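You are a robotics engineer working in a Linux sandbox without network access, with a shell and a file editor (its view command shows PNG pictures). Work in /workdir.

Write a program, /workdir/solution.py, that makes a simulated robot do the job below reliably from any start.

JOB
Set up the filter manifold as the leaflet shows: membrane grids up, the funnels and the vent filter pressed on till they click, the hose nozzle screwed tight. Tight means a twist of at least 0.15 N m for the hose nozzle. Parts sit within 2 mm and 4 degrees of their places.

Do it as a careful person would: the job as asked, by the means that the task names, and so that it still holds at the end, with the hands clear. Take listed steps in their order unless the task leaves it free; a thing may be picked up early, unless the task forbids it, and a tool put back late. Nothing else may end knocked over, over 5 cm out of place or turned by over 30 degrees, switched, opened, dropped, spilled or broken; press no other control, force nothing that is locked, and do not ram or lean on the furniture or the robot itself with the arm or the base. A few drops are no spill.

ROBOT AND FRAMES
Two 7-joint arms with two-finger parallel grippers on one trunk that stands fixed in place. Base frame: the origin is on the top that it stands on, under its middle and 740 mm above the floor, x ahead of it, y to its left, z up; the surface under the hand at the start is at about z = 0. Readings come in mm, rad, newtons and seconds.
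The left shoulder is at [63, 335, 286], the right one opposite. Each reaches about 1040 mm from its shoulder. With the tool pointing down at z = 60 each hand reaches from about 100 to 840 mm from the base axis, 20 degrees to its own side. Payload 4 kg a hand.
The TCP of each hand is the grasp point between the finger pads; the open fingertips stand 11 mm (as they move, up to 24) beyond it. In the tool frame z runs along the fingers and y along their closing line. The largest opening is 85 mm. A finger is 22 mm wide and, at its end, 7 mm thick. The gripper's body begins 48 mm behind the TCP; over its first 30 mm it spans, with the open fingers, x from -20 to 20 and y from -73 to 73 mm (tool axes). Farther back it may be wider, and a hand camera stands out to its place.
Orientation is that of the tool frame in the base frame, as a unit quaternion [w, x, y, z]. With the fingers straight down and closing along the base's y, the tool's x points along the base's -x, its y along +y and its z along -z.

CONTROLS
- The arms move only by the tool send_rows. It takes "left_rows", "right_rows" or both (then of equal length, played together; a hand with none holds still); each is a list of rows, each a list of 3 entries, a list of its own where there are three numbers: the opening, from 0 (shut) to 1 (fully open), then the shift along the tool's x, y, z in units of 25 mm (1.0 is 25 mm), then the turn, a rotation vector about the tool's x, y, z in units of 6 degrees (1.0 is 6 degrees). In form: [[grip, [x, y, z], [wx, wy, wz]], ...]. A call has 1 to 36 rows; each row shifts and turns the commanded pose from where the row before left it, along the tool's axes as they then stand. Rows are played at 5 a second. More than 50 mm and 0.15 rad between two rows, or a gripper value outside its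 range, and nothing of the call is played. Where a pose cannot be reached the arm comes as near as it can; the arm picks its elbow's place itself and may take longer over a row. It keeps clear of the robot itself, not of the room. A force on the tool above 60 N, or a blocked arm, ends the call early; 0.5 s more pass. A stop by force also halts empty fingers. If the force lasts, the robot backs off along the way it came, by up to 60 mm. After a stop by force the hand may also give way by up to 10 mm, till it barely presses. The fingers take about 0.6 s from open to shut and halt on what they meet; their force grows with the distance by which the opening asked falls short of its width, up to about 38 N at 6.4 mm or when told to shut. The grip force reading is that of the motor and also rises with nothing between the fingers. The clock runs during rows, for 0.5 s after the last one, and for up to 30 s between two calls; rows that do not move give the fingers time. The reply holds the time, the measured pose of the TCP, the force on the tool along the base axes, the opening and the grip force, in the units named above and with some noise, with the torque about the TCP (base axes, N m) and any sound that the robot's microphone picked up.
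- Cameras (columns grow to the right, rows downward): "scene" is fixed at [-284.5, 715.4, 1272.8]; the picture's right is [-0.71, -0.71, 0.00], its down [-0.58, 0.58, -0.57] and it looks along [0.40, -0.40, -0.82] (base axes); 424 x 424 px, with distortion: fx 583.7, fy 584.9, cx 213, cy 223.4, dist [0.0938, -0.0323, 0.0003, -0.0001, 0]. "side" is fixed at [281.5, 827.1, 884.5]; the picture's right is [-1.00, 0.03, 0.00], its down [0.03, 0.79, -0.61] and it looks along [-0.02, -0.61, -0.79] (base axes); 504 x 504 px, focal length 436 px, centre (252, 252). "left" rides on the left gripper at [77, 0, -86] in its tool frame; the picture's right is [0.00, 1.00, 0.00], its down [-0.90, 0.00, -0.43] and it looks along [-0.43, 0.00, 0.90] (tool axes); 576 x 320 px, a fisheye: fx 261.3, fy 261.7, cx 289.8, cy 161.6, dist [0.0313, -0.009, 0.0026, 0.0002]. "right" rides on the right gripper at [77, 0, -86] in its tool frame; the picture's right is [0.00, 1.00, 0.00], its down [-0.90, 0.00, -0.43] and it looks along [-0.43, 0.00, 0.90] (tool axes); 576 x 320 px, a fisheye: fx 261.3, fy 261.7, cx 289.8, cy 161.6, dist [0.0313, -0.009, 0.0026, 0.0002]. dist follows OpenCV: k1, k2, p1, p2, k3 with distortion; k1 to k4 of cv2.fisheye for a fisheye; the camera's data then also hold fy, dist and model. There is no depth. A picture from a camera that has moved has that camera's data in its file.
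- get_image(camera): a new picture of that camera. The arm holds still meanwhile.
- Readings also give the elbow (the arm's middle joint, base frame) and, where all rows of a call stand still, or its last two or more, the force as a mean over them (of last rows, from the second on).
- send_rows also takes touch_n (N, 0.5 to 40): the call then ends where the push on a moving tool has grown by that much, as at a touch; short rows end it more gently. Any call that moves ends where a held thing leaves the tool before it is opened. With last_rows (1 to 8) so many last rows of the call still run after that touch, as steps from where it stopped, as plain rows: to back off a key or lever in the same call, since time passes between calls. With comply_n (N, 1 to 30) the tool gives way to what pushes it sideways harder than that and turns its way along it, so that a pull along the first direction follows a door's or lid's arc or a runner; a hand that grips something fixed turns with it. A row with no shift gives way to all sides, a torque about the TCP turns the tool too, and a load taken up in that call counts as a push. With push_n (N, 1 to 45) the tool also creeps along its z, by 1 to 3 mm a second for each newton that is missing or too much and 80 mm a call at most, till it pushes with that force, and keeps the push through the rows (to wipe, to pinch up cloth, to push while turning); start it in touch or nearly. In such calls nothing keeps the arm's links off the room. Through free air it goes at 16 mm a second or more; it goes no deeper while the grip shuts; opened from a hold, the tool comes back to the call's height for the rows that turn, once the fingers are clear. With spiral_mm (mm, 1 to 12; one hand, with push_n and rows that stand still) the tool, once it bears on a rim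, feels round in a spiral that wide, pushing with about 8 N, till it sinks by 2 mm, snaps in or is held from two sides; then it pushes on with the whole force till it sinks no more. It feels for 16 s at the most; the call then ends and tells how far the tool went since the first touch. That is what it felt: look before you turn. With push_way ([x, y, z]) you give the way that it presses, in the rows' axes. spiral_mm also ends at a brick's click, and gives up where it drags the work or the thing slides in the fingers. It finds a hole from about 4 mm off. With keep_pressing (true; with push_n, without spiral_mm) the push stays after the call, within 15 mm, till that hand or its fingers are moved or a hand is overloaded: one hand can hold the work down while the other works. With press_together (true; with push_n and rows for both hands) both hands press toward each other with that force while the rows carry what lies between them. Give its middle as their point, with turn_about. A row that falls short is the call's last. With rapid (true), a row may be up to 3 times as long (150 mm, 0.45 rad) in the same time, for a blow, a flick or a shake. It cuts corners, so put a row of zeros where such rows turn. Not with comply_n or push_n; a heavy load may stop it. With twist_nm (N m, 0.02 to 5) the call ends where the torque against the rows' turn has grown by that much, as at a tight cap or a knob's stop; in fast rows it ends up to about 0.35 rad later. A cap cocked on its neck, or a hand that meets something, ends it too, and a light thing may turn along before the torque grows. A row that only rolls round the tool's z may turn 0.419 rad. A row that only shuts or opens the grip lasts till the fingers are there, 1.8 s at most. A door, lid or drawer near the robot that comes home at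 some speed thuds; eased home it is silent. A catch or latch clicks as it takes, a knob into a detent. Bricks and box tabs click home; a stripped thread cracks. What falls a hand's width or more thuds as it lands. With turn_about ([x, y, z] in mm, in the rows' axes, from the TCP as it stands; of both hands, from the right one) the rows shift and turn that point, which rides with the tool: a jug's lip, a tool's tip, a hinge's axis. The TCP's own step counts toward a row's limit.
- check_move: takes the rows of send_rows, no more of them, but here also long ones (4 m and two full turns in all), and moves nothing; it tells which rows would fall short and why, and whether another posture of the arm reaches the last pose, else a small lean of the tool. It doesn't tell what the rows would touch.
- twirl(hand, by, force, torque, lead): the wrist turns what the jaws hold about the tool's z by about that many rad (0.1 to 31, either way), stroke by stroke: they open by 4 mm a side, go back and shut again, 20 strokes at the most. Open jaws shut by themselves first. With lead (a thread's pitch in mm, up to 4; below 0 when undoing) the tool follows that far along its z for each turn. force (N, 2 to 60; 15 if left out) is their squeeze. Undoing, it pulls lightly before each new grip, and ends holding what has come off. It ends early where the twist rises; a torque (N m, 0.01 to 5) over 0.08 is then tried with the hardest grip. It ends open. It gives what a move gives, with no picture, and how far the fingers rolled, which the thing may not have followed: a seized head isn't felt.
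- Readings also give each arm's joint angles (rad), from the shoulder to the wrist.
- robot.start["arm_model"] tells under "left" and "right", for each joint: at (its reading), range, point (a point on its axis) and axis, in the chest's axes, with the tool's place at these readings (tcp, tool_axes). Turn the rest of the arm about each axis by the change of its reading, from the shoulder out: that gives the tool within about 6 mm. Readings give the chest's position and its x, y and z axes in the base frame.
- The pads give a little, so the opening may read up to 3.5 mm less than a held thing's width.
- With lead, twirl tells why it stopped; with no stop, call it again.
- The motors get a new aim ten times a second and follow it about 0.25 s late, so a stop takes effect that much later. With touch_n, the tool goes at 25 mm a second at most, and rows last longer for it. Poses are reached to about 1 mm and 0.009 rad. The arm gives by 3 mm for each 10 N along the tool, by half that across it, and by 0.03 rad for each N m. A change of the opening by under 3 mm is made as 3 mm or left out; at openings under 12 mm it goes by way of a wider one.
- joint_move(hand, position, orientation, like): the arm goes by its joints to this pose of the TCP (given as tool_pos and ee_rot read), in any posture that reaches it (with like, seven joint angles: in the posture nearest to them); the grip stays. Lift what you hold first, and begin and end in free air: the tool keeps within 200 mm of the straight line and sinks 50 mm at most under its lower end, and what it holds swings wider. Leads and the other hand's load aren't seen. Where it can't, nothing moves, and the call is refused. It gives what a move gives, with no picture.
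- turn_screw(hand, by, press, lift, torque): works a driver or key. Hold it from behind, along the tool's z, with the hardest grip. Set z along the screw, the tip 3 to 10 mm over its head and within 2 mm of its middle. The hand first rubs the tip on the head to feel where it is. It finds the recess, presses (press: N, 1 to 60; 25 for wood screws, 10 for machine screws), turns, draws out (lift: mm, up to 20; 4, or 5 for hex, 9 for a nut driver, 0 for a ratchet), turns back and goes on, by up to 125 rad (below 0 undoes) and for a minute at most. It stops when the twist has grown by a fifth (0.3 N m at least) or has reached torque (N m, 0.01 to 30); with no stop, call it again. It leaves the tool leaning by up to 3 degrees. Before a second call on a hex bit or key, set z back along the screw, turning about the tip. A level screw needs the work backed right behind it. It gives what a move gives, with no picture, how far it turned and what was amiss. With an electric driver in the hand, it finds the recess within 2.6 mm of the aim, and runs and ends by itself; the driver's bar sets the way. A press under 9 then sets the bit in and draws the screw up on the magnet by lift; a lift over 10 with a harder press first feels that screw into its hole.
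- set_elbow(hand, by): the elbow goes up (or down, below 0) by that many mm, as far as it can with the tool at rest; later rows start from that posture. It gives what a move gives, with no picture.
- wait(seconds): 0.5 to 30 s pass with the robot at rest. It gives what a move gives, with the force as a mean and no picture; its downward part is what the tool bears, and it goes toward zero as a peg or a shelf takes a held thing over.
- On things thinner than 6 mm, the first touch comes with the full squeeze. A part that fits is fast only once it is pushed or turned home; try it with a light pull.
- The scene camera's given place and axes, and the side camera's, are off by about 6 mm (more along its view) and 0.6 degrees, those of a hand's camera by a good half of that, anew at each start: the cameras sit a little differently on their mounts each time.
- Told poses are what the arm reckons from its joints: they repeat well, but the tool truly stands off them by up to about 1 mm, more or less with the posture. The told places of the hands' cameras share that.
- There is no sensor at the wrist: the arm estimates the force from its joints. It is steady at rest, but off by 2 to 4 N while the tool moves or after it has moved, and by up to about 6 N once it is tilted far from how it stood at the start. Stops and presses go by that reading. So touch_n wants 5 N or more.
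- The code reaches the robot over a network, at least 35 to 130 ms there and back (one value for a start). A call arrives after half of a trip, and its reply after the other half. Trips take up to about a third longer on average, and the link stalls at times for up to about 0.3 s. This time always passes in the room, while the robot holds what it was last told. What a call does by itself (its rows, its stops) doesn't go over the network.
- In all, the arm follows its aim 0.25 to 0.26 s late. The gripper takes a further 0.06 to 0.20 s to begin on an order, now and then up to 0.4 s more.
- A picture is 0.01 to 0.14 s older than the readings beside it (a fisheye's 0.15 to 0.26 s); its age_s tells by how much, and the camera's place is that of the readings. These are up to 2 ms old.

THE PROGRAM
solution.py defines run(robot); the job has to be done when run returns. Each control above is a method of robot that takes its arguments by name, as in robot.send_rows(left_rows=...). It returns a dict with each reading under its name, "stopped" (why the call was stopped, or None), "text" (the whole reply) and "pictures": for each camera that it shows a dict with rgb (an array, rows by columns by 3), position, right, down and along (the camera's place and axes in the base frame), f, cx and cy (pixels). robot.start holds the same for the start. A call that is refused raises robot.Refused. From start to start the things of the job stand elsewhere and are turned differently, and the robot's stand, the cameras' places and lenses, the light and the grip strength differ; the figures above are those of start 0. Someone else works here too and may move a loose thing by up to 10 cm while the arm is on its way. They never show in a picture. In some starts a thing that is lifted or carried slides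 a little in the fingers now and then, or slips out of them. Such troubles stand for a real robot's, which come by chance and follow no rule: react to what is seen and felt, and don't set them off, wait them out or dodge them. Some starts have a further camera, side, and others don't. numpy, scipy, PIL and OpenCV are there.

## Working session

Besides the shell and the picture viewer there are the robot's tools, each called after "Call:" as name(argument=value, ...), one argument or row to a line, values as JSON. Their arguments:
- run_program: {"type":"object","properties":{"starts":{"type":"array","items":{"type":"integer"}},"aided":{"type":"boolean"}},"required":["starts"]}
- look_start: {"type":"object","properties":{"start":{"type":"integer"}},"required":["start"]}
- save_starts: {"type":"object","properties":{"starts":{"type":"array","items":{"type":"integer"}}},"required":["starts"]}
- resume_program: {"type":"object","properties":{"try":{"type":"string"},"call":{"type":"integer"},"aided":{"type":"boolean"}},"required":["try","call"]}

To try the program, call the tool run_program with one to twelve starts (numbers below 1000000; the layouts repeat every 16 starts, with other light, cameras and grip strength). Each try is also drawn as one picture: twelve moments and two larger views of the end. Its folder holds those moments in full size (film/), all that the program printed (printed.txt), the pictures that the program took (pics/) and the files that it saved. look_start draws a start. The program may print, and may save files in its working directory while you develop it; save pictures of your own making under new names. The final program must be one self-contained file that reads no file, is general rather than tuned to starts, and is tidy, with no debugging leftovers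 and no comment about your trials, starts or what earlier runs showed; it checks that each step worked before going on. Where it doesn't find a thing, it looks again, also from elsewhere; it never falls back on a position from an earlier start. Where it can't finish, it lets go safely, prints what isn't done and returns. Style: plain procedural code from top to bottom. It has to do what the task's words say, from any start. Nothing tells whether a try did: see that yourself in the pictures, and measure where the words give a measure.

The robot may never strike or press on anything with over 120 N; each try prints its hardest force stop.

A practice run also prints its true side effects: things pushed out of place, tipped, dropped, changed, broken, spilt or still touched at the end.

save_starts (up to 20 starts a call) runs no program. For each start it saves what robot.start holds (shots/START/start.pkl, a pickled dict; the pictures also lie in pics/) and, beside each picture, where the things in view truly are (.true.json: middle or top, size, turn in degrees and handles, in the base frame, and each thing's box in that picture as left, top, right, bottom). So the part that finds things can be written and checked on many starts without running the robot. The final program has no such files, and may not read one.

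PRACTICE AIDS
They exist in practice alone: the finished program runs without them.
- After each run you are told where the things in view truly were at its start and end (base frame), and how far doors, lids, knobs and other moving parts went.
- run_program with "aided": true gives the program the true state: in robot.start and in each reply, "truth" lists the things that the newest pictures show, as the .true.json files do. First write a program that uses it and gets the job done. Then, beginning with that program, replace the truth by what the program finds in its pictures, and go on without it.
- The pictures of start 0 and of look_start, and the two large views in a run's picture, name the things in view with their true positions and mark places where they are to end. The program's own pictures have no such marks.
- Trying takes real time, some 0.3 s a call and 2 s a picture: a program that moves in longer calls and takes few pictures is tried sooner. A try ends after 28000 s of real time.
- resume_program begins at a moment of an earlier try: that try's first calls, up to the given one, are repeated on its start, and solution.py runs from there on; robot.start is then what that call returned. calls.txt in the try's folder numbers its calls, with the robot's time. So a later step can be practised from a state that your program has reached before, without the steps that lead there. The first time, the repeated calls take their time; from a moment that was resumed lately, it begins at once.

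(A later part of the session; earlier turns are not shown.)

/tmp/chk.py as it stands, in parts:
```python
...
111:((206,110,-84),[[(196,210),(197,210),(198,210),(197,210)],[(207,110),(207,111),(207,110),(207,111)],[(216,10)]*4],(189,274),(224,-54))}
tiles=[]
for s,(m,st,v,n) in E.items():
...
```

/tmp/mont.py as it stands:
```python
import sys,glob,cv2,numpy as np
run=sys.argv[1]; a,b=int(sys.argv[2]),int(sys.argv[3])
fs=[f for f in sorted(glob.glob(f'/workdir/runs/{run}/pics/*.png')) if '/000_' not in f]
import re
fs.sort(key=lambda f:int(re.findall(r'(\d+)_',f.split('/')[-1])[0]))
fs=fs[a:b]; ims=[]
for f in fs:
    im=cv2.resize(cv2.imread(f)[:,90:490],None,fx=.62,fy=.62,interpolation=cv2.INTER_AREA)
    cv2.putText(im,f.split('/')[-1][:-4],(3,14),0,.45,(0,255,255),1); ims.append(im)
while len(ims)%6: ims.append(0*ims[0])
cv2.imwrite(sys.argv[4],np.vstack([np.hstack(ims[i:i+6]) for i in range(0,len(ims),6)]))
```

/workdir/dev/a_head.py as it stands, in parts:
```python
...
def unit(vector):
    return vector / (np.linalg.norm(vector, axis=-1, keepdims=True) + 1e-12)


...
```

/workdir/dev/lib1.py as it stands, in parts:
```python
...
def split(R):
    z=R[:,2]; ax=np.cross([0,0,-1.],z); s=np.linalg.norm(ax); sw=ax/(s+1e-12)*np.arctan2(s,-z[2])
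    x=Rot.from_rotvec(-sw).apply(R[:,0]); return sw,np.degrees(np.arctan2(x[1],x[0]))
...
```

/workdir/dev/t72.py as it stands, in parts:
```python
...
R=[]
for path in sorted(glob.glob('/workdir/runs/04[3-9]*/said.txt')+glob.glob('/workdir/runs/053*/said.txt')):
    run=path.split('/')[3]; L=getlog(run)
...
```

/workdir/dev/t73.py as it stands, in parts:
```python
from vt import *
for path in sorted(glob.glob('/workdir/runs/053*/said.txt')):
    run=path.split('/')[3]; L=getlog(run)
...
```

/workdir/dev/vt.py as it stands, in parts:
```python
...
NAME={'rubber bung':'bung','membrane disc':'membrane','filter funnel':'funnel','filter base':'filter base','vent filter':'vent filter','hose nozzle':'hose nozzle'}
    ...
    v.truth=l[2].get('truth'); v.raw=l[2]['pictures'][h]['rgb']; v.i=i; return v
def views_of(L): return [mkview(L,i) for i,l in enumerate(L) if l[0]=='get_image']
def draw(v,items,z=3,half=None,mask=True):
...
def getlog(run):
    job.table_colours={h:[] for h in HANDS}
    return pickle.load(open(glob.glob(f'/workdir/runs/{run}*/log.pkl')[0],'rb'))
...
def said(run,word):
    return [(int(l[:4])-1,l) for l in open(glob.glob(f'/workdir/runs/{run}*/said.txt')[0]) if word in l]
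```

Call:
run_program(
  starts=[112,113,114,115,116,117,118,119,120,121,122,123],
)

```text
start 112: the program ran to its end; ended at 1075 s after 602 calls; force stops 0; side effects: none; picture: runs/055_start112/film.png
truly, at the start (base frame, mm): steel manifold middle [212.0, 106.0, 51.0], turned -93.0 degrees; rubber bung middle [181.0, 366.0, 15.0], turned -91.0 degrees; rubber bung middle [202.0, 434.0, 15.0], turned -68.0 degrees; rubber bung middle [270.0, 481.0, 15.0], turned -84.0 degrees; filter base middle [402.0, 492.0, 28.0], turned -53.0 degrees; filter base middle [441.0, 440.0, 28.0], turned -53.0 degrees; filter base middle [480.0, 388.0, 28.0], turned -53.0 degrees; membrane disc middle [353.0, -172.0, 25.0], turned -91.0 degrees; membrane disc middle [352.0, -237.0, 25.0], turned -91.0 degrees; membrane disc middle [350.0, -302.0, 25.0], turned -91.0 degrees; filter funnel middle [160.0, -166.0, 34.0], turned -100.0 degrees; filter funnel middle [152.0, -256.0, 34.0], turned -108.0 degrees; filter funnel middle [252.0, -345.0, 34.0], turned -59.0 degrees; vent filter middle [254.0, 607.0, 28.0], turned -58.0 degrees; hose nozzle middle [352.0, -100.0, 21.0], turned -120.0 degrees; leaflet middle [529.0, 64.0, 133.0], turned -81.0 degrees
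truly, at the end (base frame, mm): steel manifold middle [212.0, 106.0, 51.0], turned -93.0 degrees; rubber bung middle [217.0, 205.0, 101.0], turned 123.0 degrees; rubber bung middle [212.0, 107.0, 101.0], turned -99.0 degrees; rubber bung middle [207.0, 7.0, 101.0], turned -97.0 degrees; filter base middle [217.0, 205.0, 111.0], turned -83.0 degrees; filter base middle [207.0, 6.0, 111.0], turned -122.0 degrees; filter base middle [212.0, 107.0, 111.0], turned -38.0 degrees; membrane disc middle [207.0, 6.0, 134.0], turned -149.0 degrees; membrane disc middle [212.0, 107.0, 134.0], turned -150.0 degrees; membrane disc middle [217.0, 205.0, 134.0], turned 44.0 degrees; filter funnel middle [207.0, 6.0, 161.0], turned 35.0 degrees; filter funnel middle [217.0, 205.0, 161.0], turned -108.0 degrees; filter funnel middle [212.0, 107.0, 161.0], turned 92.0 degrees; vent filter middle [220.0, 271.0, 86.0], turned 93.0 degrees; hose nozzle middle [204.0, -59.0, 89.0], turned -75.0 degrees; vent block middle [254.0, 607.0, 9.0], turned -58.0 degrees

start 113: the program ran to its end; ended at 1018 s after 568 calls; force stops 0; side effects: none; picture: runs/055_start113/film.png
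truly, at the start (base frame, mm): steel manifold middle [217.0, -86.0, 51.0], turned -86.0 degrees; rubber bung middle [115.0, 148.0, 15.0], turned -57.0 degrees; rubber bung middle [183.0, 218.0, 15.0], turned -80.0 degrees; rubber bung middle [124.0, 226.0, 15.0], turned -93.0 degrees; filter base middle [307.0, 355.0, 28.0], turned -81.0 degrees; filter base middle [317.0, 291.0, 28.0], turned -81.0 degrees; filter base middle [327.0, 227.0, 28.0], turned -81.0 degrees; membrane disc middle [353.0, -373.0, 25.0], turned -105.0 degrees; membrane disc middle [337.0, -436.0, 25.0], turned -105.0 degrees; membrane disc middle [320.0, -498.0, 25.0], turned -105.0 degrees; filter funnel middle [203.0, -366.0, 34.0], turned -76.0 degrees; filter funnel middle [204.0, -451.0, 34.0], turned -91.0 degrees; filter funnel middle [226.0, -558.0, 34.0], turned -76.0 degrees; vent filter middle [225.0, 351.0, 28.0], turned -90.0 degrees; hose nozzle middle [331.0, -251.0, 21.0], turned -63.0 degrees; leaflet middle [576.0, -45.0, 133.0], turned -80.0 degrees
truly, at the end (base frame, mm): steel manifold middle [218.0, -86.0, 51.0], turned -86.0 degrees; rubber bung middle [224.0, -186.0, 101.0], turned -27.0 degrees; rubber bung middle [218.0, -85.0, 101.0], turned -82.0 degrees; rubber bung middle [211.0, 14.0, 101.0], turned -14.0 degrees; filter base middle [211.0, 14.0, 111.0], turned -66.0 degrees; filter base middle [218.0, -85.0, 111.0], turned -171.0 degrees; filter base middle [224.0, -185.0, 111.0], turned -110.0 degrees; membrane disc middle [218.0, -85.0, 134.0], turned -104.0 degrees; membrane disc middle [224.0, -185.0, 134.0], turned 32.0 degrees; membrane disc middle [212.0, 15.0, 134.0], turned -104.0 degrees; filter funnel middle [211.0, 14.0, 161.0], turned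 -62.0 degrees; filter funnel middle [218.0, -85.0, 161.0], turned -16.0 degrees; filter funnel middle [224.0, -185.0, 161.0], turned 45.0 degrees; vent filter middle [207.0, 79.0, 86.0], turned 151.0 degrees; hose nozzle middle [228.0, -250.0, 89.0], turned -63.0 degrees; membrane rest middle [337.0, -436.0, 11.0], turned -105.0 degrees

start 114: the program ran to its end; ended at 1109 s after 612 calls; force stops 0; side effects: none; picture: runs/055_start114/film.png
truly, at the start (base frame, mm): steel manifold middle [250.0, 106.0, 51.0], turned -89.0 degrees; rubber bung middle [110.0, 261.0, 15.0], turned -89.0 degrees; rubber bung middle [145.0, 436.0, 15.0], turned -121.0 degrees; rubber bung middle [301.0, 411.0, 15.0], turned -121.0 degrees; filter base middle [370.0, 516.0, 28.0], turned -75.0 degrees; filter base middle [388.0, 454.0, 28.0], turned -75.0 degrees; filter base middle [405.0, 391.0, 28.0], turned -75.0 degrees; membrane disc middle [398.0, -186.0, 25.0], turned -79.0 degrees; membrane disc middle [410.0, -250.0, 25.0], turned -79.0 degrees; membrane disc middle [423.0, -314.0, 25.0], turned -79.0 degrees; filter funnel middle [146.0, -62.0, 34.0], turned -77.0 degrees; filter funnel middle [115.0, -149.0, 34.0], turned -71.0 degrees; filter funnel middle [214.0, -229.0, 34.0], turned -59.0 degrees; vent filter middle [266.0, 566.0, 28.0], turned -66.0 degrees; hose nozzle middle [397.0, -83.0, 21.0], turned -106.0 degrees; leaflet middle [572.0, 112.0, 133.0], turned -81.0 degrees
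truly, at the end (base frame, mm): steel manifold middle [249.0, 106.0, 51.0], turned -89.0 degrees; rubber bung middle [249.0, 106.0, 101.0], turned -153.0 degrees; rubber bung middle [250.0, 7.0, 101.0], turned -124.0 degrees; filter base middle [248.0, 206.0, 111.0], turned -31.0 degrees; filter base middle [250.0, 106.0, 111.0], turned 74.0 degrees; filter base middle [251.0, 6.0, 111.0], turned 59.0 degrees; membrane disc middle [251.0, 6.0, 134.0], turned -154.0 degrees; membrane disc middle [249.0, 206.0, 134.0], turned -79.0 degrees; membrane disc middle [250.0, 106.0, 134.0], turned -147.0 degrees; filter funnel middle [251.0, 6.0, 161.0], turned -2.0 degrees; filter funnel middle [250.0, 106.0, 161.0], turned -76.0 degrees; filter funnel middle [248.0, 206.0, 161.0], turned -10.0 degrees; vent filter middle [247.0, 271.0, 86.0], turned -126.0 degrees; hose nozzle middle [251.0, -59.0, 89.0], turned -165.0 degrees; vent block middle [266.0, 567.0, 9.0], turned -66.0 degrees; drying block middle [388.0, 454.0, 13.0], turned -75.0 degrees

start 115: the program ran to its end; ended at 1027 s after 605 calls; force stops 0; side effects: none; picture: runs/055_start115/film.png
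truly, at the start (base frame, mm): steel manifold middle [223.0, -89.0, 51.0], turned -93.0 degrees; rubber bung middle [238.0, 173.0, 15.0], turned -90.0 degrees; rubber bung middle [117.0, 194.0, 15.0], turned -121.0 degrees; rubber bung middle [246.0, 337.0, 15.0], turned -73.0 degrees; filter base middle [344.0, 285.0, 28.0], turned -75.0 degrees; filter base middle [361.0, 223.0, 28.0], turned -75.0 degrees; filter base middle [378.0, 160.0, 28.0], turned -75.0 degrees; membrane disc middle [355.0, -399.0, 25.0], turned -94.0 degrees; membrane disc middle [350.0, -463.0, 25.0], turned -94.0 degrees; membrane disc middle [345.0, -528.0, 25.0], turned -94.0 degrees; filter funnel middle [236.0, -371.0, 34.0], turned -97.0 degrees; filter funnel middle [155.0, -437.0, 34.0], turned -88.0 degrees; filter funnel middle [172.0, -521.0, 34.0], turned -116.0 degrees; vent filter middle [164.0, 271.0, 28.0], turned -119.0 degrees; hose nozzle middle [336.0, -325.0, 21.0], turned -71.0 degrees; membrane carton middle [655.0, -520.0, 35.0], turned -94.0 degrees
truly, at the end (base frame, mm): steel manifold middle [222.0, -89.0, 51.0], turned -93.0 degrees; rubber bung middle [223.0, -88.0, 101.0], turned -136.0 degrees; rubber bung middle [217.0, -189.0, 101.0], turned -75.0 degrees; rubber bung middle [228.0, 10.0, 101.0], turned -95.0 degrees; filter base middle [228.0, 10.0, 111.0], turned 149.0 degrees; filter base middle [223.0, -88.0, 111.0], turned 15.0 degrees; filter base middle [217.0, -188.0, 111.0], turned -30.0 degrees; membrane disc middle [217.0, -188.0, 134.0], turned -124.0 degrees; membrane disc middle [223.0, -88.0, 134.0], turned -5.0 degrees; membrane disc middle [228.0, 10.0, 134.0], turned -95.0 degrees; filter funnel middle [223.0, -88.0, 161.0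], turned -51.0 degrees; filter funnel middle [228.0, 10.0, 161.0], turned 90.0 degrees; filter funnel middle [217.0, -188.0, 161.0], turned -56.0 degrees; vent filter middle [232.0, 76.0, 86.0], turned 30.0 degrees; hose nozzle middle [213.0, -254.0, 89.0], turned -70.0 degrees; membrane rest middle [350.0, -463.0, 11.0], turned -94.0 degrees

start 116: the program ran to its end; ended at 1056 s after 600 calls; force stops 0; side effects: none; picture: runs/055_start116/film.png
truly, at the start (base frame, mm): steel manifold middle [205.0, 11.0, 51.0], turned -102.0 degrees; rubber bung middle [157.0, 303.0, 15.0], turned -86.0 degrees; rubber bung middle [261.0, 332.0, 15.0], turned -102.0 degrees; rubber bung middle [258.0, 428.0, 15.0], turned -92.0 degrees; filter base middle [355.0, 398.0, 28.0], turned -97.0 degrees; filter base middle [347.0, 334.0, 28.0], turned -97.0 degrees; filter base middle [340.0, 269.0, 28.0], turned -97.0 degrees; membrane disc middle [349.0, -281.0, 25.0], turned -98.0 degrees; membrane disc middle [340.0, -346.0, 25.0], turned -98.0 degrees; membrane disc middle [331.0, -410.0, 25.0], turned -98.0 degrees; filter funnel middle [162.0, -280.0, 34.0], turned -87.0 degrees; filter funnel middle [256.0, -342.0, 34.0], turned -89.0 degrees; filter funnel middle [236.0, -419.0, 34.0], turned -88.0 degrees; vent filter middle [258.0, 506.0, 28.0], turned -63.0 degrees; hose nozzle middle [346.0, -180.0, 21.0], turned -77.0 degrees; leaflet middle [530.0, -27.0, 133.0], turned -101.0 degrees
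truly, at the end (base frame, mm): steel manifold middle [205.0, 11.0, 51.0], turned -102.0 degrees; rubber bung middle [205.0, 12.0, 101.0], turned -68.0 degrees; rubber bung middle [185.0, -87.0, 101.0], turned -107.0 degrees; rubber bung middle [226.0, 110.0, 101.0], turned -27.0 degrees; filter base middle [185.0, -87.0, 111.0], turned 54.0 degrees; filter base middle [226.0, 109.0, 111.0], turned -82.0 degrees; filter base middle [205.0, 12.0, 111.0], turned -142.0 degrees; membrane disc middle [185.0, -87.0, 134.0], turned -158.0 degrees; membrane disc middle [205.0, 12.0, 134.0], turned -127.0 degrees; membrane disc middle [226.0, 109.0, 134.0], turned -99.0 degrees; filter funnel middle [226.0, 109.0, 161.0], turned -102.0 degrees; filter funnel middle [185.0, -87.0, 161.0], turned -136.0 degrees; filter funnel middle [205.0, 12.0, 161.0], turned -43.0 degrees; vent filter middle [238.0, 173.0, 86.0], turned 177.0 degrees; hose nozzle middle [171.0, -150.0, 89.0], turned -152.0 degrees; vent block middle [258.0, 506.0, 9.0], turned -63.0 degrees

start 117: the program ran to its end; ended at 1017 s after 576 calls; force stops 0; side effects: none; picture: runs/055_start117/film.png
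truly, at the start (base frame, mm): steel manifold middle [198.0, 162.0, 51.0], turned -94.0 degrees; rubber bung middle [181.0, 414.0, 15.0], turned -101.0 degrees; rubber bung middle [77.0, 493.0, 15.0], turned -75.0 degrees; rubber bung middle [178.0, 528.0, 15.0], turned -54.0 degrees; filter base middle [346.0, 591.0, 28.0], turned -118.0 degrees; filter base middle [316.0, 534.0, 28.0], turned -118.0 degrees; filter base middle [285.0, 476.0, 28.0], turned -118.0 degrees; membrane disc middle [304.0, -122.0, 25.0], turned -86.0 degrees; membrane disc middle [309.0, -187.0, 25.0], turned -86.0 degrees; membrane disc middle [314.0, -252.0, 25.0], turned -86.0 degrees; filter funnel middle [85.0, -105.0, 34.0], turned -71.0 degrees; filter funnel middle [216.0, -172.0, 34.0], turned -106.0 degrees; filter funnel middle [71.0, -222.0, 34.0], turned -70.0 degrees; vent filter middle [102.0, 583.0, 28.0], turned -98.0 degrees; hose nozzle middle [307.0, -38.0, 21.0], turned -60.0 degrees; leaflet middle [508.0, 148.0, 133.0], turned -91.0 degrees
truly, at the end (base frame, mm): steel manifold middle [197.0, 162.0, 51.0], turned -94.0 degrees; rubber bung middle [203.0, 262.0, 101.0], turned 166.0 degrees; rubber bung middle [198.0, 162.0, 101.0], turned -144.0 degrees; rubber bung middle [190.0, 63.0, 101.0], turned -111.0 degrees; filter base middle [190.0, 63.0, 111.0], turned 62.0 degrees; filter base middle [203.0, 262.0, 111.0], turned -148.0 degrees; filter base middle [198.0, 162.0, 111.0], turned 151.0 degrees; membrane disc middle [190.0, 63.0, 134.0], turned -161.0 degrees; membrane disc middle [198.0, 163.0, 134.0], turned 110.0 degrees; membrane disc middle [203.0, 262.0, 134.0], turned -85.0 degrees; filter funnel middle [190.0, 63.0, 161.0], turned 19.0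 degrees; filter funnel middle [198.0, 162.0, 161.0], turned 135.0 degrees; filter funnel middle [203.0, 262.0, 161.0], turned -70.0 degrees; vent filter middle [208.0, 327.0, 86.0], turned -53.0 degrees; hose nozzle middle [186.0, -2.0, 89.0], turned 0.0 degrees; vent block middle [102.0, 583.0, 9.0], turned -98.0 degrees

start 118: the program ran to its end; ended at 1002 s after 572 calls; force stops 0; side effects: none; picture: runs/055_start118/film.png
truly, at the start (base frame, mm): steel manifold middle [207.0, 102.0, 51.0], turned -98.0 degrees; rubber bung middle [214.0, 360.0, 15.0], turned -86.0 degrees; rubber bung middle [152.0, 396.0, 15.0], turned -93.0 degrees; rubber bung middle [216.0, 540.0, 15.0], turned -93.0 degrees; filter base middle [341.0, 529.0, 28.0], turned -73.0 degrees; filter base middle [360.0, 467.0, 28.0], turned -73.0 degrees; filter base middle [380.0, 405.0, 28.0], turned -73.0 degrees; membrane disc middle [329.0, -202.0, 25.0], turned -97.0 degrees; membrane disc middle [321.0, -267.0, 25.0], turned -97.0 degrees; membrane disc middle [313.0, -331.0, 25.0], turned -97.0 degrees; filter funnel middle [221.0, -157.0, 34.0], turned -93.0 degrees; filter funnel middle [121.0, -194.0, 34.0], turned -60.0 degrees; filter funnel middle [199.0, -329.0, 34.0], turned -65.0 degrees; vent filter middle [156.0, 560.0, 28.0], turned -93.0 degrees; hose nozzle middle [346.0, -135.0, 21.0], turned -94.0 degrees; leaflet middle [540.0, -1.0, 133.0], turned -90.0 degrees
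truly, at the end (base frame, mm): steel manifold middle [208.0, 102.0, 51.0], turned -98.0 degrees; rubber bung middle [208.0, 102.0, 101.0], turned -108.0 degrees; rubber bung middle [222.0, 201.0, 101.0], turned -79.0 degrees; rubber bung middle [195.0, 3.0, 101.0], turned -104.0 degrees; filter base middle [222.0, 202.0, 111.0], turned -118.0 degrees; filter base middle [208.0, 102.0, 111.0], turned -148.0 degrees; filter base middle [194.0, 3.0, 111.0], turned 62.0 degrees; membrane disc middle [194.0, 3.0, 134.0], turned -158.0 degrees; membrane disc middle [209.0, 102.0, 134.0], turned -156.0 degrees; membrane disc middle [222.0, 202.0, 134.0], turned 67.0 degrees; filter funnel middle [194.0, 3.0, 161.0], turned 43.0 degrees; filter funnel middle [208.0, 102.0, 161.0], turned 150.0 degrees; filter funnel middle [222.0, 202.0, 161.0], turned -79.0 degrees; vent filter middle [230.0, 265.0, 86.0], turned -154.0 degrees; hose nozzle middle [186.0, -62.0, 89.0], turned -34.0 degrees; vent block middle [156.0, 560.0, 9.0], turned -93.0 degrees

start 119: the program ran to its end; ended at 935 s after 540 calls; force stops 0; side effects: none; picture: runs/055_start119/film.png
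truly, at the start (base frame, mm): steel manifold middle [217.0, 214.0, 51.0], turned -96.0 degrees; rubber bung middle [291.0, 514.0, 15.0], turned -85.0 degrees; rubber bung middle [112.0, 461.0, 15.0], turned -88.0 degrees; rubber bung middle [335.0, 604.0, 15.0], turned -73.0 degrees; filter base middle [358.0, 504.0, 28.0], turned -90.0 degrees; filter base middle [358.0, 439.0, 28.0], turned -90.0 degrees; filter base middle [359.0, 374.0, 28.0], turned -90.0 degrees; membrane disc middle [337.0, -90.0, 25.0], turned -87.0 degrees; membrane disc middle [341.0, -155.0, 25.0], turned -87.0 degrees; membrane disc middle [345.0, -220.0, 25.0], turned -87.0 degrees; filter funnel middle [127.0, -82.0, 34.0], turned -56.0 degrees; filter funnel middle [227.0, -158.0, 34.0], turned -85.0 degrees; filter funnel middle [127.0, -189.0, 34.0], turned -111.0 degrees; vent filter middle [253.0, 690.0, 28.0], turned -96.0 degrees; hose nozzle middle [330.0, -20.0, 21.0], turned -91.0 degrees; drying block middle [358.0, 439.0, 13.0], turned -90.0 degrees
truly, at the end (base frame, mm): steel manifold middle [217.0, 214.0, 51.0], turned -96.0 degrees; rubber bung middle [207.0, 115.0, 101.0], turned -85.0 degrees; rubber bung middle [228.0, 313.0, 101.0], turned -120.0 degrees; rubber bung middle [217.0, 215.0, 101.0], turned -132.0 degrees; filter base middle [228.0, 313.0, 111.0], turned -166.0 degrees; filter base middle [217.0, 215.0, 111.0], turned 165.0 degrees; filter base middle [207.0, 116.0, 111.0], turned 60.0 degrees; membrane disc middle [228.0, 313.0, 134.0], turned -117.0 degrees; membrane disc middle [207.0, 116.0, 134.0], turned -162.0 degrees; membrane disc middle [217.0, 215.0, 134.0], turned 64.0 degrees; filter funnel middle [207.0, 116.0, 161.0], turned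 34.0 degrees; filter funnel middle [217.0, 215.0, 161.0], turned 170.0 degrees; filter funnel middle [228.0, 313.0, 161.0], turned -50.0 degrees; vent filter middle [235.0, 378.0, 86.0], turned -53.0 degrees; hose nozzle middle [200.0, 50.0, 89.0], turned -61.0 degrees; vent block middle [253.0, 691.0, 9.0], turned -96.0 degrees

start 120: the program ran to its end; ended at 1088 s after 600 calls; force stops 0; side effects: none; picture: runs/055_start120/film.png
truly, at the start (base frame, mm): steel manifold middle [236.0, 109.0, 51.0], turned -87.0 degrees; rubber bung middle [296.0, 379.0, 15.0], turned -75.0 degrees; rubber bung middle [174.0, 358.0, 15.0], turned -91.0 degrees; rubber bung middle [361.0, 479.0, 15.0], turned -73.0 degrees; filter base middle [361.0, 379.0, 28.0], turned -90.0 degrees; filter base middle [361.0, 314.0, 28.0], turned -90.0 degrees; filter base middle [361.0, 249.0, 28.0], turned -90.0 degrees; membrane disc middle [423.0, -143.0, 25.0], turned -70.0 degrees; membrane disc middle [445.0, -204.0, 25.0], turned -70.0 degrees; membrane disc middle [467.0, -266.0, 25.0], turned -70.0 degrees; filter funnel middle [227.0, -154.0, 34.0], turned -84.0 degrees; filter funnel middle [275.0, -248.0, 34.0], turned -60.0 degrees; filter funnel middle [191.0, -335.0, 34.0], turned -100.0 degrees; vent filter middle [247.0, 576.0, 28.0], turned -92.0 degrees; hose nozzle middle [363.0, -69.0, 21.0], turned -64.0 degrees; leaflet middle [541.0, 182.0, 133.0], turned -95.0 degrees
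truly, at the end (base frame, mm): steel manifold middle [236.0, 109.0, 51.0], turned -88.0 degrees; rubber bung middle [236.0, 109.0, 101.0], turned -72.0 degrees; rubber bung middle [231.0, 209.0, 101.0], turned 98.0 degrees; rubber bung middle [240.0, 9.0, 101.0], turned 111.0 degrees; filter base middle [236.0, 110.0, 111.0], turned 74.0 degrees; filter base middle [232.0, 209.0, 111.0], turned -135.0 degrees; filter base middle [240.0, 9.0, 111.0], turned -135.0 degrees; membrane disc middle [232.0, 209.0, 134.0], turned 34.0 degrees; membrane disc middle [236.0, 110.0, 134.0], turned -161.0 degrees; membrane disc middle [240.0, 9.0, 134.0], turned -11.0 degrees; filter funnel middle [240.0, 9.0, 161.0], turned 36.0 degrees; filter funnel middle [236.0, 110.0, 161.0], turned 75.0 degrees; filter funnel middle [232.0, 209.0, 161.0], turned 157.0 degrees; vent filter middle [229.0, 274.0, 86.0], turned -152.0 degrees; hose nozzle middle [243.0, -56.0, 89.0], turned 26.0 degrees; vent block middle [247.0, 576.0, 9.0], turned -92.0 degrees

start 121: the program ran to its end; ended at 986 s after 573 calls; force stops 0; side effects: none; picture: runs/055_start121/film.png
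truly, at the start (base frame, mm): steel manifold middle [191.0, -135.0, 51.0], turned -96.0 degrees; rubber bung middle [83.0, 41.0, 15.0], turned -101.0 degrees; rubber bung middle [74.0, 180.0, 15.0], turned -126.0 degrees; rubber bung middle [174.0, 163.0, 15.0], turned -74.0 degrees; filter base middle [315.0, 282.0, 28.0], turned -101.0 degrees; filter base middle [302.0, 218.0, 28.0], turned -101.0 degrees; filter base middle [290.0, 154.0, 28.0], turned -101.0 degrees; membrane disc middle [288.0, -445.0, 25.0], turned -99.0 degrees; membrane disc middle [277.0, -509.0, 25.0], turned -99.0 degrees; membrane disc middle [266.0, -573.0, 25.0], turned -99.0 degrees; filter funnel middle [74.0, -424.0, 34.0], turned -85.0 degrees; filter funnel middle [160.0, -476.0, 34.0], turned -96.0 degrees; filter funnel middle [129.0, -624.0, 34.0], turned -107.0 degrees; vent filter middle [202.0, 325.0, 28.0], turned -67.0 degrees; hose nozzle middle [306.0, -310.0, 21.0], turned -75.0 degrees; membrane rest middle [277.0, -509.0, 11.0], turned -99.0 degrees
truly, at the end (base frame, mm): steel manifold middle [191.0, -135.0, 51.0], turned -96.0 degrees; rubber bung middle [202.0, -36.0, 101.0], turned -99.0 degrees; rubber bung middle [191.0, -136.0, 101.0], turned -48.0 degrees; rubber bung middle [181.0, -234.0, 101.0], turned -16.0 degrees; filter base middle [202.0, -36.0, 111.0], turned -85.0 degrees; filter base middle [191.0, -135.0, 111.0], turned -161.0 degrees; filter base middle [181.0, -235.0, 111.0], turned 4.0 degrees; membrane disc middle [180.0, -235.0, 134.0], turned 34.0 degrees; membrane disc middle [203.0, -37.0, 134.0], turned -97.0 degrees; membrane disc middle [191.0, -135.0, 134.0], turned 65.0 degrees; filter funnel middle [202.0, -36.0, 161.0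], turned 124.0 degrees; filter funnel middle [191.0, -135.0, 161.0], turned -6.0 degrees; filter funnel middle [181.0, -235.0, 161.0], turned -62.0 degrees; vent filter middle [208.0, 29.0, 86.0], turned -82.0 degrees; hose nozzle middle [175.0, -300.0, 89.0], turned 172.0 degrees; membrane rest middle [277.0, -509.0, 11.0], turned -99.0 degrees

start 122: the program ran to its end; ended at 1085 s after 600 calls; force stops 0; side effects: none; picture: runs/055_start122/film.png
truly, at the start (base frame, mm): steel manifold middle [217.0, 5.0, 51.0], turned -88.0 degrees; rubber bung middle [233.0, 267.0, 15.0], turned -67.0 degrees; rubber bung middle [195.0, 333.0, 15.0], turned -106.0 degrees; rubber bung middle [230.0, 392.0, 15.0], turned -90.0 degrees; filter base middle [324.0, 450.0, 28.0], turned -64.0 degrees; filter base middle [353.0, 391.0, 28.0], turned -64.0 degrees; filter base middle [381.0, 333.0, 28.0], turned -64.0 degrees; membrane disc middle [355.0, -292.0, 25.0], turned -76.0 degrees; membrane disc middle [371.0, -355.0, 25.0], turned -76.0 degrees; membrane disc middle [387.0, -418.0, 25.0], turned -76.0 degrees; filter funnel middle [348.0, -166.0, 34.0], turned -93.0 degrees; filter funnel middle [205.0, -258.0, 34.0], turned -99.0 degrees; filter funnel middle [179.0, -358.0, 34.0], turned -120.0 degrees; vent filter middle [217.0, 455.0, 28.0], turned -79.0 degrees; hose nozzle middle [396.0, -92.0, 21.0], turned -95.0 degrees; leaflet middle [555.0, -36.0, 133.0], turned -83.0 degrees
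truly, at the end (base frame, mm): steel manifold middle [217.0, 4.0, 51.0], turned -88.0 degrees; rubber bung middle [221.0, -96.0, 101.0], turned -144.0 degrees; rubber bung middle [213.0, 103.0, 101.0], turned -155.0 degrees; rubber bung middle [218.0, 4.0, 101.0], turned -90.0 degrees; filter base middle [213.0, 104.0, 111.0], turned 160.0 degrees; filter base middle [221.0, -95.0, 111.0], turned -140.0 degrees; filter base middle [218.0, 5.0, 111.0], turned 161.0 degrees; membrane disc middle [213.0, 104.0, 134.0], turned -77.0 degrees; membrane disc middle [219.0, 5.0, 134.0], turned -149.0 degrees; membrane disc middle [222.0, -95.0, 134.0], turned 12.0 degrees; filter funnel middle [221.0, -95.0, 161.0], turned -93.0 degrees; filter funnel middle [218.0, 5.0, 161.0], turned -143.0 degrees; filter funnel middle [213.0, 104.0, 161.0], turned 45.0 degrees; vent filter middle [210.0, 169.0, 86.0], turned 116.0 degrees; hose nozzle middle [223.0, -161.0, 89.0], turned -35.0 degrees; vent block middle [217.0, 455.0, 9.0], turned -79.0 degrees

start 123: the program ran to its end; ended at 1090 s after 619 calls; force stops 0; side effects: none; picture: runs/055_start123/film.png
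truly, at the start (base frame, mm): steel manifold middle [230.0, -2.0, 51.0], turned -92.0 degrees; rubber bung middle [124.0, 228.0, 15.0], turned -96.0 degrees; rubber bung middle [173.0, 290.0, 15.0], turned -94.0 degrees; rubber bung middle [193.0, 370.0, 15.0], turned -85.0 degrees; filter base middle [327.0, 385.0, 28.0], turned -98.0 degrees; filter base middle [319.0, 320.0, 28.0], turned -98.0 degrees; filter base middle [310.0, 256.0, 28.0], turned -98.0 degrees; membrane disc middle [355.0, -285.0, 25.0], turned -89.0 degrees; membrane disc middle [356.0, -350.0, 25.0], turned -89.0 degrees; membrane disc middle [357.0, -415.0, 25.0], turned -89.0 degrees; filter funnel middle [265.0, -264.0, 34.0], turned -92.0 degrees; filter funnel middle [170.0, -293.0, 34.0], turned -75.0 degrees; filter funnel middle [224.0, -465.0, 34.0], turned -61.0 degrees; vent filter middle [125.0, 453.0, 28.0], turned -93.0 degrees; hose nozzle middle [359.0, -91.0, 21.0], turned -98.0 degrees; membrane rest middle [356.0, -350.0, 11.0], turned -89.0 degrees
truly, at the end (base frame, mm): steel manifold middle [229.0, -2.0, 51.0], turned -92.0 degrees; rubber bung middle [224.0, -102.0, 101.0], turned -81.0 degrees; rubber bung middle [228.0, -2.0, 101.0], turned -69.0 degrees; rubber bung middle [232.0, 98.0, 101.0], turned -162.0 degrees; filter base middle [224.0, -102.0, 111.0], turned 54.0 degrees; filter base middle [231.0, 98.0, 111.0], turned -100.0 degrees; filter base middle [229.0, -2.0, 111.0], turned -22.0 degrees; membrane disc middle [229.0, -2.0, 134.0], turned -89.0 degrees; membrane disc middle [224.0, -102.0, 134.0], turned -165.0 degrees; membrane disc middle [232.0, 98.0, 134.0], turned -90.0 degrees; filter funnel middle [229.0, -2.0, 161.0], turned -66.0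 degrees; filter funnel middle [231.0, 98.0, 161.0], turned -75.0 degrees; filter funnel middle [224.0, -102.0, 161.0], turned -1.0 degrees; vent filter middle [235.0, 163.0, 86.0], turned 102.0 degrees; hose nozzle middle [222.0, -167.0, 89.0], turned -175.0 degrees; vent block middle [125.0, 453.0, 9.0], turned -93.0 degrees
```

```bash
cd /workdir && for d in runs/055_*; do echo "$d: $(ls $d/pics/*.png | wc -l) pics, $(grep -c joint_move $d/calls.txt) joint moves, $(wc -c < $d/printed.txt) bytes printed"; done
python3 - <<'EOF'
import re
s=open('/tmp/chk.py').read()
E='''E={112:((212,106,-93),[[(217,205)]*4,[(212,107)]*4,[(207,7),(207,6),(207,6),(207,6)]],(220,271),(204,-59)),
113:((218,-86,-86),[[(211,14),(211,14),(212,15),(211,14)],[(218,-85)]*4,[(224,-186),(224,-185),(224,-185),(224,-185)]],(207,79),(228,-250)),
114:((249,106,-89),[[(248,206),(248,206),(249,206),(248,206)],[(249,106),(250,106),(250,106),(250,106)],[(250,7),(251,6),(251,6),(251,6)]],(247,271),(251,-59)),
115:((222,-89,-93),[[(228,10)]*4,[(223,-88)]*4,[(217,-189),(217,-188),(217,-188),(217,-188)]],(232,76),(213,-254)),
116:((205,11,-102),[[(226,110),(226,109),(226,109),(226,109)],[(205,12)]*4,[(185,-87)]*4],(238,173),(171,-150)),
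117:((197,162,-94),[[(203,262)]*4,[(198,162),(198,162),(198,163),(198,162)],[(190,63)]*4],(208,327),(186,-2)),
118:((208,102,-98),[[(222,201),(222,202),(222,202),(222,202)],[(208,102),(208,102),(209,102),(208,102)],[(195,3),(194,3),(194,3),(194,3)]],(230,265),(186,-62)),
119:((217,214,-96),[[(228,313)]*4,[(217,215)]*4,[(207,115),(207,116),(207,116),(207,116)]],(235,378),(200,50)),
120:((236,109,-88),[[(231,209),(232,209),(232,209),(232,209)],[(236,109),(236,110),(236,110),(236,110)],[(240,9)]*4],(229,274),(243,-56)),
121:((191,-135,-96),[[(202,-36),(202,-36),(203,-37),(202,-36)],[(191,-136),(191,-135),(191,-135),(191,-135)],[(181,-234),(181,-235),(180,-235),(181,-235)]],(208,29),(175,-300)),
122:((217,4,-88),[[(213,103),(213,104),(213,104),(213,104)],[(218,4),(218,5),(219,5),(218,5)],[(221,-96),(221,-95),(222,-95),(221,-95)]],(210,169),(223,-161)),
123:((229,-2,-92),[[(232,98),(231,98),(232,98),(231,98)],[(228,-2),(229,-2),(229,-2),(229,-2)],[(224,-102)]*4],(235,163),(222,-167))}
'''
s=s[:s.index('E={')]+E+s[s.index('tiles=[]'):].replace('054_','055_')
open('/tmp/chk2.py','w').write(s)
EOF
python3 /tmp/chk2.py; python3 /tmp/mont.py 055_start114 14 62 /tmp/m114.png
```

```text
runs/055_start112: 55 pics, 0 joint moves, 0 bytes printed
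runs/055_start113: 55 pics, 0 joint moves, 0 bytes printed
runs/055_start114: 67 pics, 0 joint moves, 0 bytes printed
runs/055_start115: 57 pics, 0 joint moves, 0 bytes printed
runs/055_start116: 63 pics, 0 joint moves, 0 bytes printed
runs/055_start117: 61 pics, 0 joint moves, 0 bytes printed
runs/055_start118: 55 pics, 0 joint moves, 0 bytes printed
runs/055_start119: 55 pics, 0 joint moves, 0 bytes printed
runs/055_start120: 61 pics, 0 joint moves, 0 bytes printed
runs/055_start121: 62 pics, 0 joint moves, 0 bytes printed
runs/055_start122: 55 pics, 0 joint moves, 0 bytes printed
runs/055_start123: 62 pics, 0 joint moves, 0 bytes printed
112 from port axis [0.9 1.  0.9] from own support [0. 0. 1.]
113 from port axis [1.1 0.7 0.5] from own support [1.4 0.  1. ]
114 from port axis [1.2 1.  1. ] from own support [1.  1.  1.4]
115 from port axis [0.8 1.2 0.9] from own support [0. 0. 1.]
116 from port axis [1.3 0.7 0.8] from own support [1. 0. 0.]
117 from port axis [0.7 1.2 0.6] from own support [0. 1. 0.]
118 from port axis [1.4 1.1 0.8] from own support [1. 1. 1.]
119 from port axis [0.4 1.1 1.5] from own support [0. 0. 1.]
120 from port axis [0.8 1.  0.3] from own support [1. 1. 0.]
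121 from port axis [2.1 0.7 1.4] from own support [1.4 1.  1. ]
122 from port axis [1.  2.5 1.7] from own support [1. 1. 1.]
123 from port axis [1.6 0.7 0.7] from own support [1. 1. 0.]
```

View /tmp/grids.png

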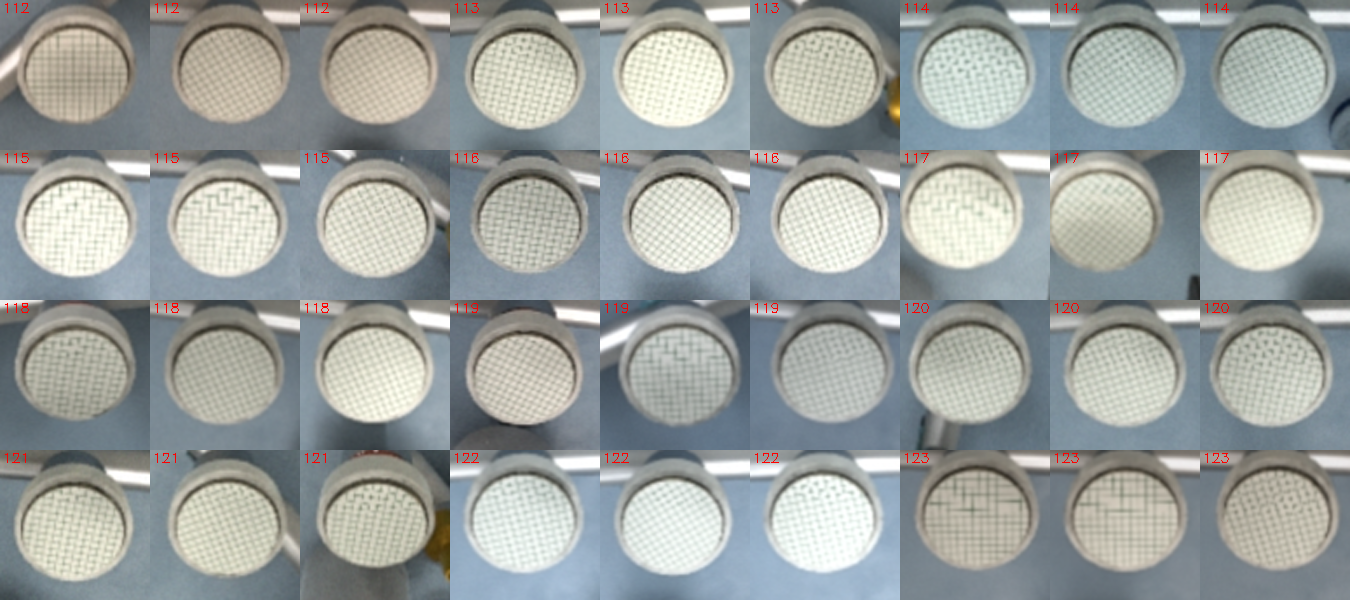

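View /tmp/m114.png

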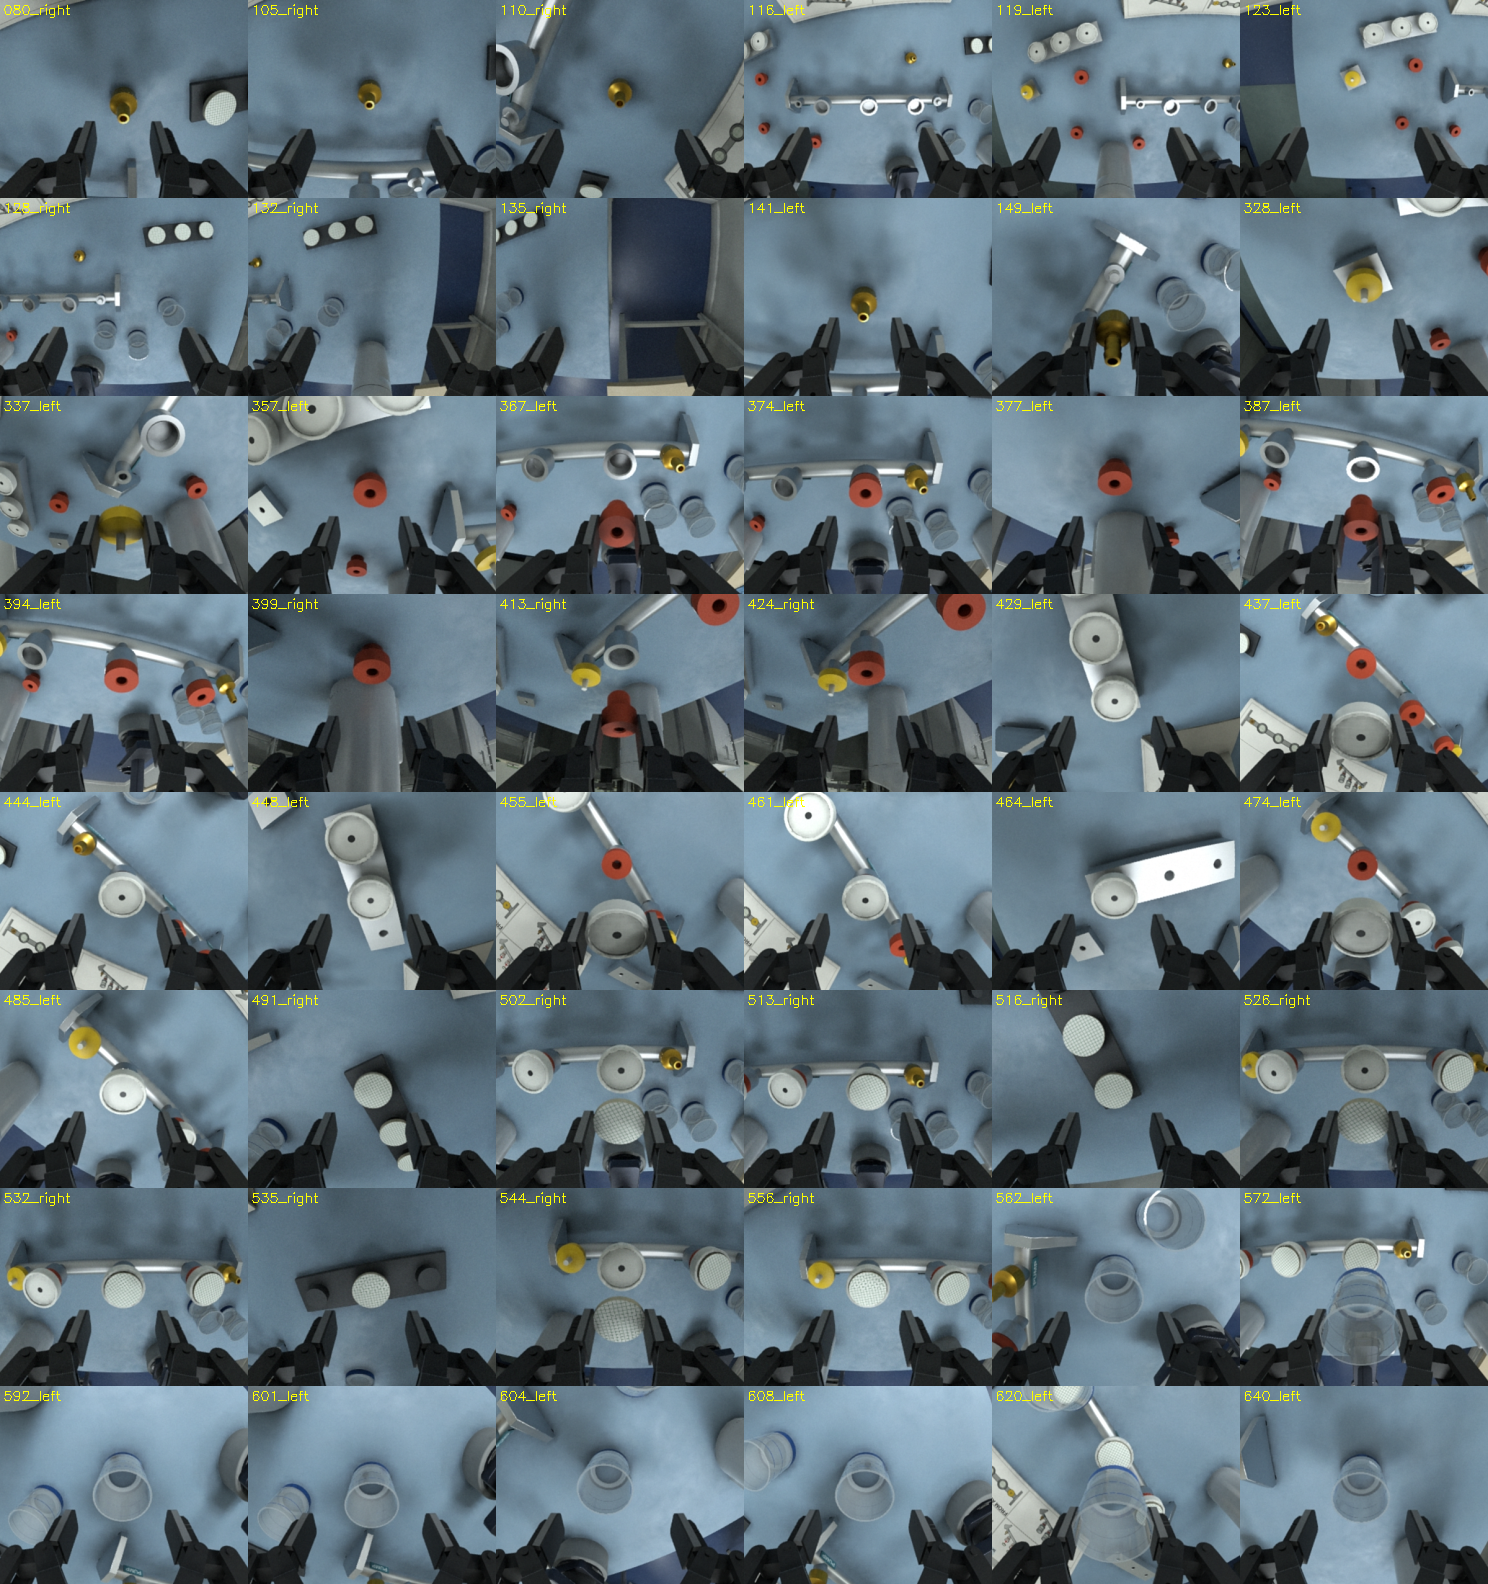

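```bash
cd /workdir/dev && cat vt.py && cat > t74.py <<'EOF'
from vt import *
H={'bung':101,'filter base':111,'membrane':134,'funnel':161,'hose nozzle':89,'vent filter':86}
K=('bung','filter base','membrane','funnel')
out=[]
for path in sorted(glob.glob('/workdir/runs/04[3-9]*/said.txt')+glob.glob('/workdir/runs/053*/said.txt')):
    run=path.split('/')[3]; L=getlog(run)
    last={}; hist={}
    for i,l in enumerate(L):
        TT=l[2].get('truth') if isinstance(l[2],dict) and l[0]=='get_image' else None
        if not TT: continue
        d={}
        for t in TT:
            k=NAME.get(t['name'])
            if 'manifold' in t['name']: d['m']=[np.array(t['centre'][:2])]
            elif k and abs(t['centre'][2]-H.get(k,0))<1.1 and t['tilt']<3: d.setdefault(k,[]).append(np.array(t['centre'][:2]))
        for k in ('m','hose nozzle','vent filter'):
            if k in d: last[k]=d[k][0]
        if len(last)<3: continue
        mid=(last['m']+last['hose nozzle']+last['vent filter'])/3; u=unit(last['vent filter']-last['hose nozzle'])
        for o in(-100,0,100):
            got={k:p-mid-o*u for k in K for p in d.get(k,[]) if np.linalg.norm(p-mid-o*u)<6}
            if not got: continue
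            top=max([K.index(k) for k in got]+[s for (oo,s,k) in hist if oo==o])
            for k in got: hist.setdefault((o,top,k),[]).append(got[k])
    for o in(-100,0,100): out.append({(s,k):np.array(v[0]) for (oo,s,k),v in hist.items() if oo==o})
pickle.dump(out,open('/tmp/hist.pkl','wb'))
rms=lambda v: np.sqrt((np.array(v)**2).mean(0)).round(2)
for k in K:
    for s in range(K.index(k),4):
        v=[h[s,k] for h in out if (s,k) in h]; dv=[h[s,k]-h[s-1,k] for h in out if (s,k) in h and (s-1,k) in h]
        print(f'{k:12s} after {K[s]:12s} n={len(v):3d} rms xy',rms(v),'change',rms(dv) if dv else '')
EOF
python3 t74.py
```

```text
import sys,types,time
from common import *
M=types.ModuleType('m')
for f in ('a_head','b_motion','c_vision','d_find','e_plan','f_job'):
    if os.path.exists(f'/workdir/dev/{f}.py'): exec(compile(open(f'/workdir/dev/{f}.py').read(),f,'exec'),M.__dict__)
globals().update({k:v for k,v in M.__dict__.items() if not k.startswith('__')})
np.set_printoptions(precision=2,suppress=True,linewidth=200)
job.mount={h:np.zeros(6) for h in HANDS}; job.table_colours={h:[] for h in HANDS}
NAME={'rubber bung':'bung','membrane disc':'membrane','filter funnel':'funnel','filter base':'filter base','vent filter':'vent filter','hose nozzle':'hose nozzle'}
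def mkview(L,i):
    l=L[i]; h=l[1]['camera']; r=next(x[2] for x in L[i::-1] if h+'_tool_pos' in x[2])
    v=view_of(l[2]['pictures'][h],h,pose_of(np.array(r[h+'_tool_pos'],float),Rotation.from_quat(np.roll(r[h+'_ee_rot'],-1)).as_matrix()),r[h+'_grip_width'])
    v.truth=l[2].get('truth'); v.raw=l[2]['pictures'][h]['rgb']; v.i=i; return v
def views_of(L): return [mkview(L,i) for i,l in enumerate(L) if l[0]=='get_image']
def draw(v,items,z=3,half=None,mask=True):
    im=v.raw.astype(np.float32)
    if mask: im=im*np.where(v.free,1,.7)[...,None]+np.where(v.free,0,40)[...,None]*[1,0,1]
    im=np.ascontiguousarray(cv2.resize(im,None,fx=z,fy=z,interpolation=cv2.INTER_CUBIC).clip(0,255).astype(np.uint8))
    for k,f,a in items:
        p,n=edges_of(v,k,f,a); uv=(project(v,f+p)+.5)*z-.5
        for q in uv: cv2.circle(im,tuple(int(c) for c in np.rint(q)),1,(0,255,0),-1)
    if half:
        c=np.rint(uv.mean(0)).astype(int) if len(items)==1 else np.rint((project(v,items[0][1])+.5)*z).astype(int); im=np.pad(im,((half,half),(half,half),(0,0))); c=np.clip(c,0,[576*z,320*z]); im=im[c[1]:c[1]+2*half,c[0]:c[0]+2*half]
    return im
def _say(*a): print(*[np.round(x,2) if isinstance(x,(float,np.ndarray)) else x for x in a])
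M.say=_say
def getlog(run):
    job.table_colours={h:[] for h in HANDS}
    return pickle.load(open(glob.glob(f'/workdir/runs/{run}*/log.pkl')[0],'rb'))
def near_truth(v,kind,p):
    T=[t for t in v.truth or [] if NAME.get(t['name'])==kind]
    return min(T,key=lambda t:np.linalg.norm(np.array(t['centre'])-p)) if T else None
import re
def set_mount(run):
    l=open(glob.glob(f'/workdir/runs/{run}*/said.txt')[0]).read().split('manifold')[1].split('\n')[0]
    n=[float(x) for x in re.findall(r'-?\d+\.?\d*',l)]
    job.manifold=np.array(n[:3]); job.mount={'left':np.array(n[3:9]),'right':np.array(n[9:15])}; job.leaflet=np.array(n[15:18])
def said(run,word):
    return [(int(l[:4])-1,l) for l in open(glob.glob(f'/workdir/runs/{run}*/said.txt')[0]) if word in l]
bung         after bung         n=108 rms xy [0.51 0.5 ] change 
bung         after filter base  n=108 rms xy [0.52 0.52] change [0.54 0.54]
bung         after membrane     n=108 rms xy [0.53 0.55] change [0.1  0.14]
bung         after funnel       n= 72 rms xy [0.54 0.48] change [0.53 0.5 ]
filter base  after filter base  n=108 rms xy [0.65 0.6 ] change 
filter base  after membrane     n=108 rms xy [0.64 0.6 ] change [0.1  0.17]
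filter base  after funnel       n= 72 rms xy [0.76 0.58] change [0.66 0.69]
membrane     after membrane     n=108 rms xy [0.7  0.67] change 
membrane     after funnel       n= 72 rms xy [0.9  0.68] change [0.77 0.73]
funnel       after funnel       n= 72 rms xy [0.76 0.58] change 
```

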